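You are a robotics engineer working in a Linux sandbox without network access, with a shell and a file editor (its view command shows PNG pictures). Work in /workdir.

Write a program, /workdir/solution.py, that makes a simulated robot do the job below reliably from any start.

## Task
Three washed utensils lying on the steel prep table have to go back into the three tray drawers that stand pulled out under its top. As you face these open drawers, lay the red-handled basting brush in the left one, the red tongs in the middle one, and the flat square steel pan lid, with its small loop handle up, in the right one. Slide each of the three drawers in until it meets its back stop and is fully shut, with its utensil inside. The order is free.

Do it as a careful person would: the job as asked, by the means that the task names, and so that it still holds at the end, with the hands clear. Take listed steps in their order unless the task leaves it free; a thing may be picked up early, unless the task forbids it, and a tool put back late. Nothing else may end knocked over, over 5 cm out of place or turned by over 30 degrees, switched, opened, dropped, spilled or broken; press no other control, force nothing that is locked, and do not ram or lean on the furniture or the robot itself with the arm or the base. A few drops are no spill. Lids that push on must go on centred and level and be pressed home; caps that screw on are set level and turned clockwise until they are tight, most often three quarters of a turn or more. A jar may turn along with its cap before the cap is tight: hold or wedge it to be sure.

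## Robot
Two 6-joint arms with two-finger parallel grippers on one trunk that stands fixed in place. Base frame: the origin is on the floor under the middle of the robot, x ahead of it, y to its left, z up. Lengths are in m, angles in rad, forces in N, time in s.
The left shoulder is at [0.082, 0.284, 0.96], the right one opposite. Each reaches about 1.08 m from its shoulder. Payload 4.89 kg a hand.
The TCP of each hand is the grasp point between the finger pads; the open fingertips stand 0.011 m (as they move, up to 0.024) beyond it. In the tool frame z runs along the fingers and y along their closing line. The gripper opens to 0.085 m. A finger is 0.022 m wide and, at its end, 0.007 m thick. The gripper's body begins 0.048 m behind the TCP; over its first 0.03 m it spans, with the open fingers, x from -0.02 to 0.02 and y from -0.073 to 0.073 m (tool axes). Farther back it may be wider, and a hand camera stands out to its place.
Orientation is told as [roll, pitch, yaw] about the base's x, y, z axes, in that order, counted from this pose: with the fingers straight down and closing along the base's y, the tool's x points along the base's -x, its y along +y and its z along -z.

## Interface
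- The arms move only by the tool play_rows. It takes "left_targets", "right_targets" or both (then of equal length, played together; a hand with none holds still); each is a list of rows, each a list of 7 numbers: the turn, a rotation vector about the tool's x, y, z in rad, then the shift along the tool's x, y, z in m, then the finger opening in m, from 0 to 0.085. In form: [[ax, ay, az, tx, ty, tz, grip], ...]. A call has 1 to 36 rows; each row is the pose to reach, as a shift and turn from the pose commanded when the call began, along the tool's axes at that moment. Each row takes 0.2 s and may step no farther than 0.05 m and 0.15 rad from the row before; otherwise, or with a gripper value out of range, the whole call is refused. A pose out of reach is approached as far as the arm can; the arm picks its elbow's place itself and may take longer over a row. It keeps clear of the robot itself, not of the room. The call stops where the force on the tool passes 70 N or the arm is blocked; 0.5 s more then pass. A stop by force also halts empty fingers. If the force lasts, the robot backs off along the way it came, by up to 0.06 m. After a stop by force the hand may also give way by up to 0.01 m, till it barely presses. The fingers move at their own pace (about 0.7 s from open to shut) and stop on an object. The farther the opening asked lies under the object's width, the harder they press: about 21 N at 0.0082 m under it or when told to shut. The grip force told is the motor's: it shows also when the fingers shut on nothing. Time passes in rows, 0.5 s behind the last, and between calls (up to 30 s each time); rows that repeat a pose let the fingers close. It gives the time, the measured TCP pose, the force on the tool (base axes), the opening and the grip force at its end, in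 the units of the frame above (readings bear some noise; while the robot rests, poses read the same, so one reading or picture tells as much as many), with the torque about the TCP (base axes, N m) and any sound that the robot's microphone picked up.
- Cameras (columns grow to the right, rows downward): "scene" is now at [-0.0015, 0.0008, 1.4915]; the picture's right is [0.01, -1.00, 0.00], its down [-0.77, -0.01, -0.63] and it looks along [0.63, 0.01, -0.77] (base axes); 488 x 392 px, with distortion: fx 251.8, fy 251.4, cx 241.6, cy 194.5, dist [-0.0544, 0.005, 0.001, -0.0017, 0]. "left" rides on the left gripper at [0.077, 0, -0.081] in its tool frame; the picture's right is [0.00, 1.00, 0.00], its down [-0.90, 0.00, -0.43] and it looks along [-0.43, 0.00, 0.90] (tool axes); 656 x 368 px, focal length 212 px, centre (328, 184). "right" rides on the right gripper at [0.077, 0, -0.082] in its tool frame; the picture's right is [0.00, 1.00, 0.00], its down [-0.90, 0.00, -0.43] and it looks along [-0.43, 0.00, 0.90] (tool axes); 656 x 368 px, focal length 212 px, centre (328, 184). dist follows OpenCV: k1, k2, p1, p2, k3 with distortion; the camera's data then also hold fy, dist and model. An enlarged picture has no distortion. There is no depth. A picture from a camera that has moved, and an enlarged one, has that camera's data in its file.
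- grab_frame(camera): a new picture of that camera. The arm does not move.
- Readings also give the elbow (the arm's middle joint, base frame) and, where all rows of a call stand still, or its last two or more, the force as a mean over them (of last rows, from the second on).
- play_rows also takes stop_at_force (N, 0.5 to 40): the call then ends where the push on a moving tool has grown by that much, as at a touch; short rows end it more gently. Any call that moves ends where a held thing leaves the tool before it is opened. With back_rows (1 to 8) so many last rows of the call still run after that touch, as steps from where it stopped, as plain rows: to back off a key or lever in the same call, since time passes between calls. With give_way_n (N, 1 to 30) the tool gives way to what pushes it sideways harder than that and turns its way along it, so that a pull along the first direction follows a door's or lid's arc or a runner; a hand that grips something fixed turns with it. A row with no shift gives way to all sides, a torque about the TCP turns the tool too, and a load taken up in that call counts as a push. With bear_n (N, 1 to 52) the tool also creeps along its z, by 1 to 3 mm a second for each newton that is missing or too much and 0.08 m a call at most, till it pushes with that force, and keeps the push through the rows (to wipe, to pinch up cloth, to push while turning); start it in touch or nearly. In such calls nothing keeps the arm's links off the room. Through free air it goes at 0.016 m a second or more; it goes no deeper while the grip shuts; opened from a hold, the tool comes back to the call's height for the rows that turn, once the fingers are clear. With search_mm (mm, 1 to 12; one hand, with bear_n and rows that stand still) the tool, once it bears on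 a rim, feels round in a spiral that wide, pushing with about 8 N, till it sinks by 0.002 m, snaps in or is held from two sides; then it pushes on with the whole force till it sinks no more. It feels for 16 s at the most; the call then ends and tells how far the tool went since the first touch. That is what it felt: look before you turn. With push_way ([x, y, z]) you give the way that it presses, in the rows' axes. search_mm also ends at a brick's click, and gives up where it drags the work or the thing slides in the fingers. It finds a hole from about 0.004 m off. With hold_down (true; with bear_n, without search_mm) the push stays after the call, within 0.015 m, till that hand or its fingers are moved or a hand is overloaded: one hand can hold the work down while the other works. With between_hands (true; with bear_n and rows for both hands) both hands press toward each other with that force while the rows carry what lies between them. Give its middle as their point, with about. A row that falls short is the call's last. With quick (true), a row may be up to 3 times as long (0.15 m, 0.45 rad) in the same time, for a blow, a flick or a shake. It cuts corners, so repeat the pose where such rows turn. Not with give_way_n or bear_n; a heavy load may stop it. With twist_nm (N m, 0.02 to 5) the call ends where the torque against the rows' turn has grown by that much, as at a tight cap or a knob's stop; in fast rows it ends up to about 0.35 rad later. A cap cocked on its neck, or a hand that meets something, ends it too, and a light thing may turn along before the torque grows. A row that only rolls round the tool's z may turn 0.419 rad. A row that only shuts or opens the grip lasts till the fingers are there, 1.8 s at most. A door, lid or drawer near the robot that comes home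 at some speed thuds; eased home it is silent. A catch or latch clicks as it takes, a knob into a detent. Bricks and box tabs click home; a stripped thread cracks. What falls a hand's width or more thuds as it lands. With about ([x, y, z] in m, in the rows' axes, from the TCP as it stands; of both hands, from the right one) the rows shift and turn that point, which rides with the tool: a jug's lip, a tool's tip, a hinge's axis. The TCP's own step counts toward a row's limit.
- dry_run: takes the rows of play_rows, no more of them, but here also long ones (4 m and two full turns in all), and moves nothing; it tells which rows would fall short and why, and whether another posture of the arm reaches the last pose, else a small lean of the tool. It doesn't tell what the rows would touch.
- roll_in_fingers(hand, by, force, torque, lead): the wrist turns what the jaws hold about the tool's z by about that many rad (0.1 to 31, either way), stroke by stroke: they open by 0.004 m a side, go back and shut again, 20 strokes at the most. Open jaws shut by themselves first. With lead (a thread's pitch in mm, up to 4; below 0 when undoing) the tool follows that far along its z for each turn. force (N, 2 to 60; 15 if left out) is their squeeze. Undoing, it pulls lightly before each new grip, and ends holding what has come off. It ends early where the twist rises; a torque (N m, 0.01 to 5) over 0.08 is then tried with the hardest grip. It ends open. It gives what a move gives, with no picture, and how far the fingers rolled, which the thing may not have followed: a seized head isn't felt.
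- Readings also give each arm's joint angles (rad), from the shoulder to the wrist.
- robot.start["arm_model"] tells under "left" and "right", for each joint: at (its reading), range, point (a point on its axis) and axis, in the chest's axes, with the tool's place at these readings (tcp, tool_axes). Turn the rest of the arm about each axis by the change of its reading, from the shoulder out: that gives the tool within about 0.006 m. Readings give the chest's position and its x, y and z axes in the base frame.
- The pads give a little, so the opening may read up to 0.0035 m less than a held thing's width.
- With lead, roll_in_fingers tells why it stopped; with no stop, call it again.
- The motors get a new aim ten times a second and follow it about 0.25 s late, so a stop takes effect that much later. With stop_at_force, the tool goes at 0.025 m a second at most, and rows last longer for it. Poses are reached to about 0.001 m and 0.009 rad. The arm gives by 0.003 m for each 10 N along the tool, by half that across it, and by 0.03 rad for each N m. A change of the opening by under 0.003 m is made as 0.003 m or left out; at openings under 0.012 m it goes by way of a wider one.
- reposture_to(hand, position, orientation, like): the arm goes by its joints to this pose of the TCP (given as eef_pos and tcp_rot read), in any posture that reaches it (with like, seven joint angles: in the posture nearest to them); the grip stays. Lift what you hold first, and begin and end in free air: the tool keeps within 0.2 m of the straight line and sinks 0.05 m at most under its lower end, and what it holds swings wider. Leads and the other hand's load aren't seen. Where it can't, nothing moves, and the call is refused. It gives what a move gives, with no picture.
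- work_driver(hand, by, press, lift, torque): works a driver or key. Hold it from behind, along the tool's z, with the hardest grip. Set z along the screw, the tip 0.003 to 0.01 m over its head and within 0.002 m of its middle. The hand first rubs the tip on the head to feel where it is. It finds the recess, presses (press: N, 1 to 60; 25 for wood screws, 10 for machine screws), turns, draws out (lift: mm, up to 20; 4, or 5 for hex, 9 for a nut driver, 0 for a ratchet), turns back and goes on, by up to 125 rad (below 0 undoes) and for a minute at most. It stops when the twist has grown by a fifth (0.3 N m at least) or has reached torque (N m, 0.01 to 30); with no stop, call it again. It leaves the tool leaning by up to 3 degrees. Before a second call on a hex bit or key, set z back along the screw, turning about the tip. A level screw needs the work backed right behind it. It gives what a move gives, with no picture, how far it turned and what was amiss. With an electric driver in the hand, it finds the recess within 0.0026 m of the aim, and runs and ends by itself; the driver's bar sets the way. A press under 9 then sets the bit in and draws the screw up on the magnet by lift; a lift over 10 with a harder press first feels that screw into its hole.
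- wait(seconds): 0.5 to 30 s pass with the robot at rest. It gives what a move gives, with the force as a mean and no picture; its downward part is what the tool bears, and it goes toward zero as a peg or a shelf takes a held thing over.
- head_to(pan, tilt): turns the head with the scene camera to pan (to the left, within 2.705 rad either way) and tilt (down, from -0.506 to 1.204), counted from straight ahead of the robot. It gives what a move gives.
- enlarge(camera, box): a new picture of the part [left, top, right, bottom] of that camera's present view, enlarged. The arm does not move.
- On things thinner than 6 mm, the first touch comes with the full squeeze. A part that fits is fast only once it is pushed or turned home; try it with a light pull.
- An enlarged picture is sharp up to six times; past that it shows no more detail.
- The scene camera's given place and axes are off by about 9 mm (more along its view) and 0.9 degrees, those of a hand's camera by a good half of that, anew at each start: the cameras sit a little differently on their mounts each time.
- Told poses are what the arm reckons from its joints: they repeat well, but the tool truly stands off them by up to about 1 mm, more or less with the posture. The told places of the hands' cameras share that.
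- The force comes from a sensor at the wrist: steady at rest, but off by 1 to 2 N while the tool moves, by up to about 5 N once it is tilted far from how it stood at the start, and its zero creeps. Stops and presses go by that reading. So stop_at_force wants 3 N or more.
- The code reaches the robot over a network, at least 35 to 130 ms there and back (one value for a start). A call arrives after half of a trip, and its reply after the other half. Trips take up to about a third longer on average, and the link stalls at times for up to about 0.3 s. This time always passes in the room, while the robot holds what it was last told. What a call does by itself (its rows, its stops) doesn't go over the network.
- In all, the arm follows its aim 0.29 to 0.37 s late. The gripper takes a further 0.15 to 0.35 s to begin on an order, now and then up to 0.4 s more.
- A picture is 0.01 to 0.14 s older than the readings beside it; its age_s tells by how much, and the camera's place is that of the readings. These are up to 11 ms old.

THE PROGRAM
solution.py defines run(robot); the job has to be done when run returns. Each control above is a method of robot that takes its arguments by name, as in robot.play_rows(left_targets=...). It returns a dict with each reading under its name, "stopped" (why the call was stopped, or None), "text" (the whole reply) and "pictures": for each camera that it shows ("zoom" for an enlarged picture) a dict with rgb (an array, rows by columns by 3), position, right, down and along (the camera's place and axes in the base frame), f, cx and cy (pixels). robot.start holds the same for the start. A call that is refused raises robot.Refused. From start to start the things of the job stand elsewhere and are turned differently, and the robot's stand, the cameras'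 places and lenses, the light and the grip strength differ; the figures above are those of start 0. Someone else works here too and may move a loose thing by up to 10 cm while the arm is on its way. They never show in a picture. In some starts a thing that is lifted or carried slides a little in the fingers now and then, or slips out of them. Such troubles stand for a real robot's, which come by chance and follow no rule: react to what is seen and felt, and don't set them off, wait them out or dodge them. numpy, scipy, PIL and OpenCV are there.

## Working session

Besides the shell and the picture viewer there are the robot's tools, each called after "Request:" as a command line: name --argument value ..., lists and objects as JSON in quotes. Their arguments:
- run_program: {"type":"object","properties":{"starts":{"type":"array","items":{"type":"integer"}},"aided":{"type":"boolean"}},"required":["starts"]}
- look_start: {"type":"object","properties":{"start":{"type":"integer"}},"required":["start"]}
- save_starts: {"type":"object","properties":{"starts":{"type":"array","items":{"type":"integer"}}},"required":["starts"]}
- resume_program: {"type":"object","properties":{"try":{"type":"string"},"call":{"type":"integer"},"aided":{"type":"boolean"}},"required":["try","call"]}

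Start 0 reads:
t: 0.0
left_eef_pos: [0.5934, 0.3707, 1.1371]
left_tcp_rot: [0.0, 0.0, 0.0]
left_contact_force: [0.0, 0.0, 0.0]
left_ft_torque: [0.0, 0.0, 0.0]
left_gripper_width: 0.0851
left_finger_force: 0.1
left_joint angles: [-0.161, 0.063, 0.0, 1.522, 1.585, 1.571, -0.161]
left_elbow: [0.0869, 0.4171, 1.3839]
right_eef_pos: [0.4545, -0.1367, 1.1841]
right_tcp_rot: [0.0, -0.002, 0.0]
right_contact_force: [0.0, 0.0, 0.0]
right_ft_torque: [0.0, 0.0, 0.0]
right_gripper_width: 0.0851
right_finger_force: 0.0
right_joint angles: [0.344, -0.054, 0.0, 1.518, 1.466, 1.571, 0.344]
right_elbow: [0.036, -0.421, 1.384]
chest position: [-0.0, -0.0002, 0.9601]
chest axes: [[1.0, 0.0, 0.0], [0.0, 1.0, 0.0], [0.0, 0.0, 1.0]]
head pan, tilt: [0.009, 0.883]
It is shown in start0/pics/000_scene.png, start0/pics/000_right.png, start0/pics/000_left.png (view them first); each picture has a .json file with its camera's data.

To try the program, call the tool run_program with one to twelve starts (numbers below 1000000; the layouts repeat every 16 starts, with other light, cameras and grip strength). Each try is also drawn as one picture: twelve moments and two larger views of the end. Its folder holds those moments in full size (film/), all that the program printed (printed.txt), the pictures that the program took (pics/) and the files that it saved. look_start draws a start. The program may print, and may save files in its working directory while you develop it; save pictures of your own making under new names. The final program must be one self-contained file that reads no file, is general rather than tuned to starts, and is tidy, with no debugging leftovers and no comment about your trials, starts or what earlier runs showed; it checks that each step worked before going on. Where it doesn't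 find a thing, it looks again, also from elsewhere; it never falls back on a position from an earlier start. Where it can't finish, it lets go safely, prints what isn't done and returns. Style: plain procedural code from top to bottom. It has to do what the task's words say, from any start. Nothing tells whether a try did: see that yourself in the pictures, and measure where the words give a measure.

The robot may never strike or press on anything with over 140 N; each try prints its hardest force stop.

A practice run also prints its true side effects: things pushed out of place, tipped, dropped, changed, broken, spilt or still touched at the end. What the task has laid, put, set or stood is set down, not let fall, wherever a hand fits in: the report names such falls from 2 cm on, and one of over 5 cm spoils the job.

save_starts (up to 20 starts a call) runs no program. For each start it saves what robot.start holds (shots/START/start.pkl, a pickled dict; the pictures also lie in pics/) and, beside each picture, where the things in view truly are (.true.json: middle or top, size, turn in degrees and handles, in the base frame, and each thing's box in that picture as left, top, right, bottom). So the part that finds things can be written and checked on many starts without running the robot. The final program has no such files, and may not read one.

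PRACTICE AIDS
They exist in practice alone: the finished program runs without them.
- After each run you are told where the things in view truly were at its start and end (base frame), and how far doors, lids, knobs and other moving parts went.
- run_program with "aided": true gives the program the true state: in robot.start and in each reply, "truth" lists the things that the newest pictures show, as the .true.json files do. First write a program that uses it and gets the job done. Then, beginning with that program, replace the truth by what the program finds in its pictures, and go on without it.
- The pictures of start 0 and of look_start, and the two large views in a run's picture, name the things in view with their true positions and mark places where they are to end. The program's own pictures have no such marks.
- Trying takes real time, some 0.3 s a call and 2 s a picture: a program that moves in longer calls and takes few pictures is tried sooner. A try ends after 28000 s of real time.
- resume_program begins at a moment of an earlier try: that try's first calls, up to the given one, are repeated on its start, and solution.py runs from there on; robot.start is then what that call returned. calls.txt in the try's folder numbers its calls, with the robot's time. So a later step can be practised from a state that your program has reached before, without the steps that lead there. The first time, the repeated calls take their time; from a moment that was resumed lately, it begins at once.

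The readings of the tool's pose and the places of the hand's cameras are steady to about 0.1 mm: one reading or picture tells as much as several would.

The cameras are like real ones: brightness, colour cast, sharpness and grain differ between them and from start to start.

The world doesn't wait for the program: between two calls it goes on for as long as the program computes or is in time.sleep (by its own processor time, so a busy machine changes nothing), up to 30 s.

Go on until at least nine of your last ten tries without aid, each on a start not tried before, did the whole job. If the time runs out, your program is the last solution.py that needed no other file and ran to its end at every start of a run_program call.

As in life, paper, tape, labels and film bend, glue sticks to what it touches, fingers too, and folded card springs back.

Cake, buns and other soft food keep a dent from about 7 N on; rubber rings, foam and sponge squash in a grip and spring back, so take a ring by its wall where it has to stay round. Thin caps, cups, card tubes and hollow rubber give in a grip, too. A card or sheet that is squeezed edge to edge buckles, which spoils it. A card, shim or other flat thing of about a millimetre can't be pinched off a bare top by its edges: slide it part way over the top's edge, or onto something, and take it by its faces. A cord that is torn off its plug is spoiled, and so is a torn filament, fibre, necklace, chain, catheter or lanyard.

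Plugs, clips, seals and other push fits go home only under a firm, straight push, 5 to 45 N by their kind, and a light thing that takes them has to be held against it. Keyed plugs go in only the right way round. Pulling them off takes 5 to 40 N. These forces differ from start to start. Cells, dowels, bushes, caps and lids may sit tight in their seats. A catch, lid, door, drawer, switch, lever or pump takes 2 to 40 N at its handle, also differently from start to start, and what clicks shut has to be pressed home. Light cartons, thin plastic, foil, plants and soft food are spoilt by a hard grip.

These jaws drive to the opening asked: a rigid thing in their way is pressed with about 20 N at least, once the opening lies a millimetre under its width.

```bash
cd /workdir; ls -laR . | head -50; cat start0/pics/*.json; nproc; python3 -V; pip list 2>/dev/null | head -50
```

```text
.:
total 16
drwxr-xr-x  4 agent agent 4096 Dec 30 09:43 .
drwxr-xr-x 22 root  root  4096 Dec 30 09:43 ..
drwxr-xr-x  2 agent agent 4096 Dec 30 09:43 pics
drwxr-xr-x  3 agent agent 4096 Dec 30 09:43 start0

./pics:
total 8
drwxr-xr-x 2 agent agent 4096 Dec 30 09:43 .
drwxr-xr-x 4 agent agent 4096 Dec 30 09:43 ..

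./start0:
total 12
drwxr-xr-x 3 agent agent 4096 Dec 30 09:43 .
drwxr-xr-x 4 agent agent 4096 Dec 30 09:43 ..
drwxr-xr-x 2 agent agent 4096 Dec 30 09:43 pics

./start0/pics:
total 1004
drwxr-xr-x 2 agent agent   4096 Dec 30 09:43 .
drwxr-xr-x 3 agent agent   4096 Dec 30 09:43 ..
-rw-r--r-- 1 agent agent    196 Jan  1  1970 000_left.json
-rw-r--r-- 1 agent agent 328944 Jan  1  1970 000_left.png
-rw-r--r-- 1 agent agent    194 Jan  1  1970 000_right.json
-rw-r--r-- 1 agent agent 359525 Jan  1  1970 000_right.png
-rw-r--r-- 1 agent agent    272 Jan  1  1970 000_scene.json
-rw-r--r-- 1 agent agent 313953 Jan  1  1970 000_scene.png
{"position": [0.516, 0.3699, 1.2167], "right": [-0.0002, 1.0, -0.0004], "down": [0.9028, 0.0004, 0.4301], "along": [0.4301, -0.0003, -0.9028], "f": 211.6, "cx": 328.0, "cy": 184.0, "age_s": 0.031}{"position": [0.3772, -0.1365, 1.2654], "right": [0.0002, 1.0, -0.0005], "down": [0.9023, 0.0, 0.4311], "along": [0.4311, -0.0006, -0.9023], "f": 211.6, "cx": 328.0, "cy": 184.0, "age_s": 0.041}{"position": [-0.0015, 0.0008, 1.4915], "right": [0.0094, -1.0, 0.0], "down": [-0.7727, -0.0072, -0.6347], "along": [0.6347, 0.0059, -0.7727], "f": 251.8, "cx": 241.6, "cy": 194.5, "fy": 251.4, "dist": [-0.0544, 0.005, 0.001, -0.0017, 0], "model": "radial", "age_s": 0.02}2
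Python 3.13.15
```

View /workdir/start0/pics/000_scene.png

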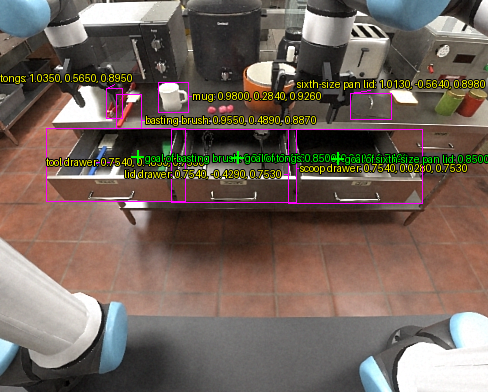

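View /workdir/start0/pics/000_right.png

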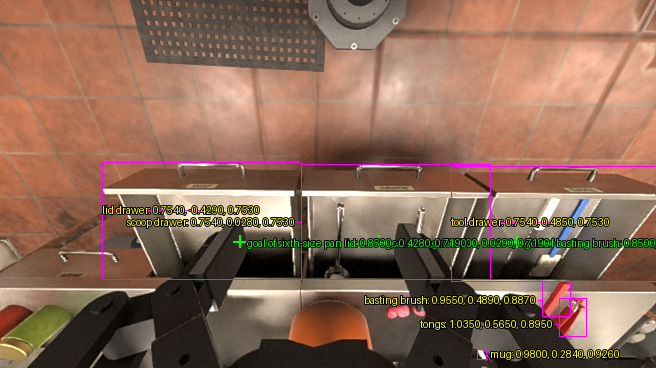

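View /workdir/start0/pics/000_left.png

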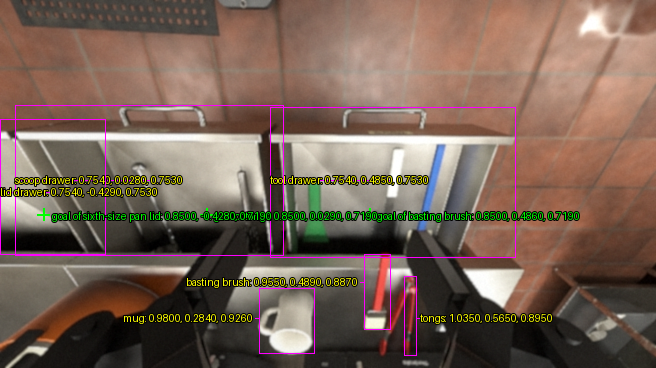

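Request:
save_starts --starts '[0,1,2,3,4,5,6,7,8,9,10,11,12,13,14,15]'

```text
shots/0: start.pkl, pics/000_scene.true.json, pics/000_right.true.json, pics/000_left.true.json
shots/1: start.pkl, pics/000_scene.true.json, pics/000_right.true.json, pics/000_left.true.json
shots/2: start.pkl, pics/000_scene.true.json, pics/000_right.true.json, pics/000_left.true.json
shots/3: start.pkl, pics/000_scene.true.json, pics/000_right.true.json, pics/000_left.true.json
shots/4: start.pkl, pics/000_scene.true.json, pics/000_right.true.json, pics/000_left.true.json
shots/5: start.pkl, pics/000_scene.true.json, pics/000_right.true.json, pics/000_left.true.json
shots/6: start.pkl, pics/000_scene.true.json, pics/000_right.true.json, pics/000_left.true.json
shots/7: start.pkl, pics/000_scene.true.json, pics/000_right.true.json, pics/000_left.true.json
shots/8: start.pkl, pics/000_scene.true.json, pics/000_right.true.json, pics/000_left.true.json
shots/9: start.pkl, pics/000_scene.true.json, pics/000_right.true.json, pics/000_left.true.json
shots/10: start.pkl, pics/000_scene.true.json, pics/000_right.true.json, pics/000_left.true.json
shots/11: start.pkl, pics/000_scene.true.json, pics/000_right.true.json, pics/000_left.true.json
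shots/12: start.pkl, pics/000_scene.true.json, pics/000_right.true.json, pics/000_left.true.json
shots/13: start.pkl, pics/000_scene.true.json, pics/000_right.true.json, pics/000_left.true.json
shots/14: start.pkl, pics/000_scene.true.json, pics/000_right.true.json, pics/000_left.true.json
shots/15: start.pkl, pics/000_scene.true.json, pics/000_right.true.json, pics/000_left.true.json
```

```bash
cd /workdir; ls -R shots | head -40; cat shots/0/pics/*.true.json; python3 -c "
import numpy, scipy, cv2, PIL; print(numpy.__version__, scipy.__version__, cv2.__version__, PIL.__version__)"; python3 -c "import matplotlib; print(matplotlib.__version__)"; free -g
```

```text
shots:
0
1
10
11
12
13
14
15
2
3
4
5
6
7
8
9

shots/0:
pics
start.pkl

shots/0/pics:
000_left.json
000_left.png
000_left.true.json
000_right.json
000_right.png
000_right.true.json
000_scene.json
000_scene.png
000_scene.true.json

shots/1:
pics
start.pkl

shots/1/pics:
000_left.json
000_left.png
{"time_s": 0.0, "things": [{"name": "basting brush", "centre": [0.955, 0.489, 0.887], "size": [0.24, 0.048, 0.014], "yaw": 0.0, "tilt": 0, "foot_top_z": [0.88, 0.894], "box": [364, 254, 390, 329]}, {"name": "tool drawer tray", "top": [0.85, 0.486, 0.719], "size": [0.393, 0.436], "yaw": -90.0}, {"name": "tool drawer", "centre": [0.754, 0.485, 0.753], "handles": [[0.568, 0.486, 0.76]], "moves": "slides", "axis": [-1.0, 0.0, 0.0], "now": 0.3, "shut_open": [0.0, 0.368], "box": [270, 107, 515, 257]}, {"name": "tongs", "centre": [1.035, 0.565, 0.895], "size": [0.269, 0.045, 0.03], "yaw": 0.0, "tilt": 0, "foot_top_z": [0.88, 0.91], "handles": [[1.003, 0.55, 0.895]], "box": [404, 276, 416, 355]}, {"name": "scoop drawer tray", "top": [0.85, 0.029, 0.719], "size": [0.393, 0.436], "yaw": -90.0}, {"name": "scoop drawer", "centre":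 [0.754, 0.028, 0.753], "handles": [[0.568, 0.029, 0.76]], "moves": "slides", "axis": [-1.0, 0.0, 0.0], "now": 0.3, "shut_open": [0.0, 0.368], "box": [15, 105, 283, 255]}, {"name": "sixth-size pan lid", "centre": [1.013, -0.564, 0.898], "size": [0.176, 0.162, 0.036], "yaw": 170.0, "tilt": 0, "foot_top_z": [0.88, 0.916], "handles": [[1.013, -0.564, 0.911]]}, {"name": "lid drawer tray", "top": [0.85, -0.428, 0.719], "size": [0.393, 0.436], "yaw": -90.0}, {"name": "lid drawer", "centre": [0.754, -0.429, 0.753], "handles": [[0.568, -0.428, 0.76]], "moves": "slides", "axis": [-1.0, 0.0, 0.0], "now": 0.3, "shut_open": [0.0, 0.368], "box": [0, 119, 105, 254]}, {"name": "mug", "centre": [0.98, 0.284, 0.926], "size": [0.113, 0.082, 0.093], "yaw": -90.0, "tilt": 0, "foot_top_z": [0.88, 0.973], "box": [259, 288, 314, 353]}]}{"time_s": 0.0, "things": [{"name": "basting brush", "centre": [0.955, 0.489, 0.887], "size": [0.24, 0.048, 0.014], "yaw": 0.0, "tilt": 0, "foot_top_z": [0.88, 0.894], "box": [542, 281, 570, 316]}, {"name": "tool drawer tray", "top": [0.85, 0.486, 0.719], "size": [0.393, 0.436], "yaw": -90.0}, {"name": "tool drawer", "centre": [0.754, 0.485, 0.753], "handles": [[0.568, 0.486, 0.76]], "moves": "slides", "axis": [-1.0, 0.0, 0.0], "now": 0.3, "shut_open": [0.0, 0.368], "box": [451, 166, 656, 281]}, {"name": "tongs", "centre": [1.035, 0.565, 0.895], "size": [0.269, 0.045, 0.03], "yaw": 0.0, "tilt": 0, "foot_top_z": [0.88, 0.91], "handles": [[1.003, 0.55, 0.895]], "box": [559, 298, 586, 336]}, {"name": "scoop drawer tray", "top": [0.85, 0.029, 0.719], "size": [0.393, 0.436], "yaw": -90.0}, {"name": "scoop drawer", "centre": [0.754, 0.028, 0.753], "handles": [[0.568, 0.029, 0.76]], "moves": "slides", "axis": [-1.0, 0.0, 0.0], "now": 0.3, "shut_open": [0.0, 0.368], "box":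 [301, 164, 490, 279]}, {"name": "sixth-size pan lid", "centre": [1.013, -0.564, 0.898], "size": [0.176, 0.162, 0.036], "yaw": 170.0, "tilt": 0, "foot_top_z": [0.88, 0.916], "handles": [[1.013, -0.564, 0.911]]}, {"name": "lid drawer tray", "top": [0.85, -0.428, 0.719], "size": [0.393, 0.436], "yaw": -90.0}, {"name": "lid drawer", "centre": [0.754, -0.429, 0.753], "handles": [[0.568, -0.428, 0.76]], "moves": "slides", "axis": [-1.0, 0.0, 0.0], "now": 0.3, "shut_open": [0.0, 0.368], "box": [102, 162, 301, 279]}, {"name": "mug", "centre": [0.98, 0.284, 0.926], "size": [0.113, 0.082, 0.093], "yaw": -90.0, "tilt": 0, "foot_top_z": [0.88, 0.973], "box": [477, 349, 486, 359]}]}{"time_s": 0.0, "things": [{"name": "basting brush", "centre": [0.955, 0.489, 0.887], "size": [0.24, 0.048, 0.014], "yaw": 0.0, "tilt": 0, "foot_top_z": [0.88, 0.894], "box": [116, 94, 141, 128]}, {"name": "tool drawer tray", "top": [0.85, 0.486, 0.719], "size": [0.393, 0.436], "yaw": -90.0}, {"name": "tool drawer", "centre": [0.754, 0.485, 0.753], "handles": [[0.568, 0.486, 0.76]], "moves": "slides", "axis": [-1.0, 0.0, 0.0], "now": 0.3, "shut_open": [0.0, 0.368], "box": [46, 128, 185, 201]}, {"name": "tongs", "centre": [1.035, 0.565, 0.895], "size": [0.269, 0.045, 0.03], "yaw": 0.0, "tilt": 0, "foot_top_z": [0.88, 0.91], "handles": [[1.003, 0.55, 0.895]], "box": [106, 88, 122, 118]}, {"name": "scoop drawer tray", "top": [0.85, 0.029, 0.719], "size": [0.393, 0.436], "yaw": -90.0}, {"name": "scoop drawer", "centre": [0.754, 0.028, 0.753], "handles": [[0.568, 0.029, 0.76]], "moves": "slides", "axis": [-1.0, 0.0, 0.0], "now": 0.3, "shut_open": [0.0, 0.368], "box": [171, 129, 296, 202]}, {"name": "sixth-size pan lid", "centre": [1.013, -0.564, 0.898], "size": [0.176, 0.162, 0.036], "yaw": 170.0, "tilt": 0, "foot_top_z":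 [0.88, 0.916], "handles": [[1.013, -0.564, 0.911]], "box": [350, 93, 391, 119]}, {"name": "lid drawer tray", "top": [0.85, -0.428, 0.719], "size": [0.393, 0.436], "yaw": -90.0}, {"name": "lid drawer", "centre": [0.754, -0.429, 0.753], "handles": [[0.568, -0.428, 0.76]], "moves": "slides", "axis": [-1.0, 0.0, 0.0], "now": 0.3, "shut_open": [0.0, 0.368], "box": [288, 129, 422, 203]}, {"name": "mug", "centre": [0.98, 0.284, 0.926], "size": [0.113, 0.082, 0.093], "yaw": -90.0, "tilt": 0, "foot_top_z": [0.88, 0.973], "box": [158, 82, 188, 112]}]}2.3.5 1.16.1 4.12.0 12.3.0
               total        used        free      shared  buff/cache   available
Mem:               3           0           3           0           0           3
Swap:              0           0           0Traceback (most recent call last):
  File "<string>", line 1, in <module>
    import matplotlib; print(matplotlib.__version__)
    ^^^^^^^^^^^^^^^^^
ModuleNotFoundError: No module named 'matplotlib'
```

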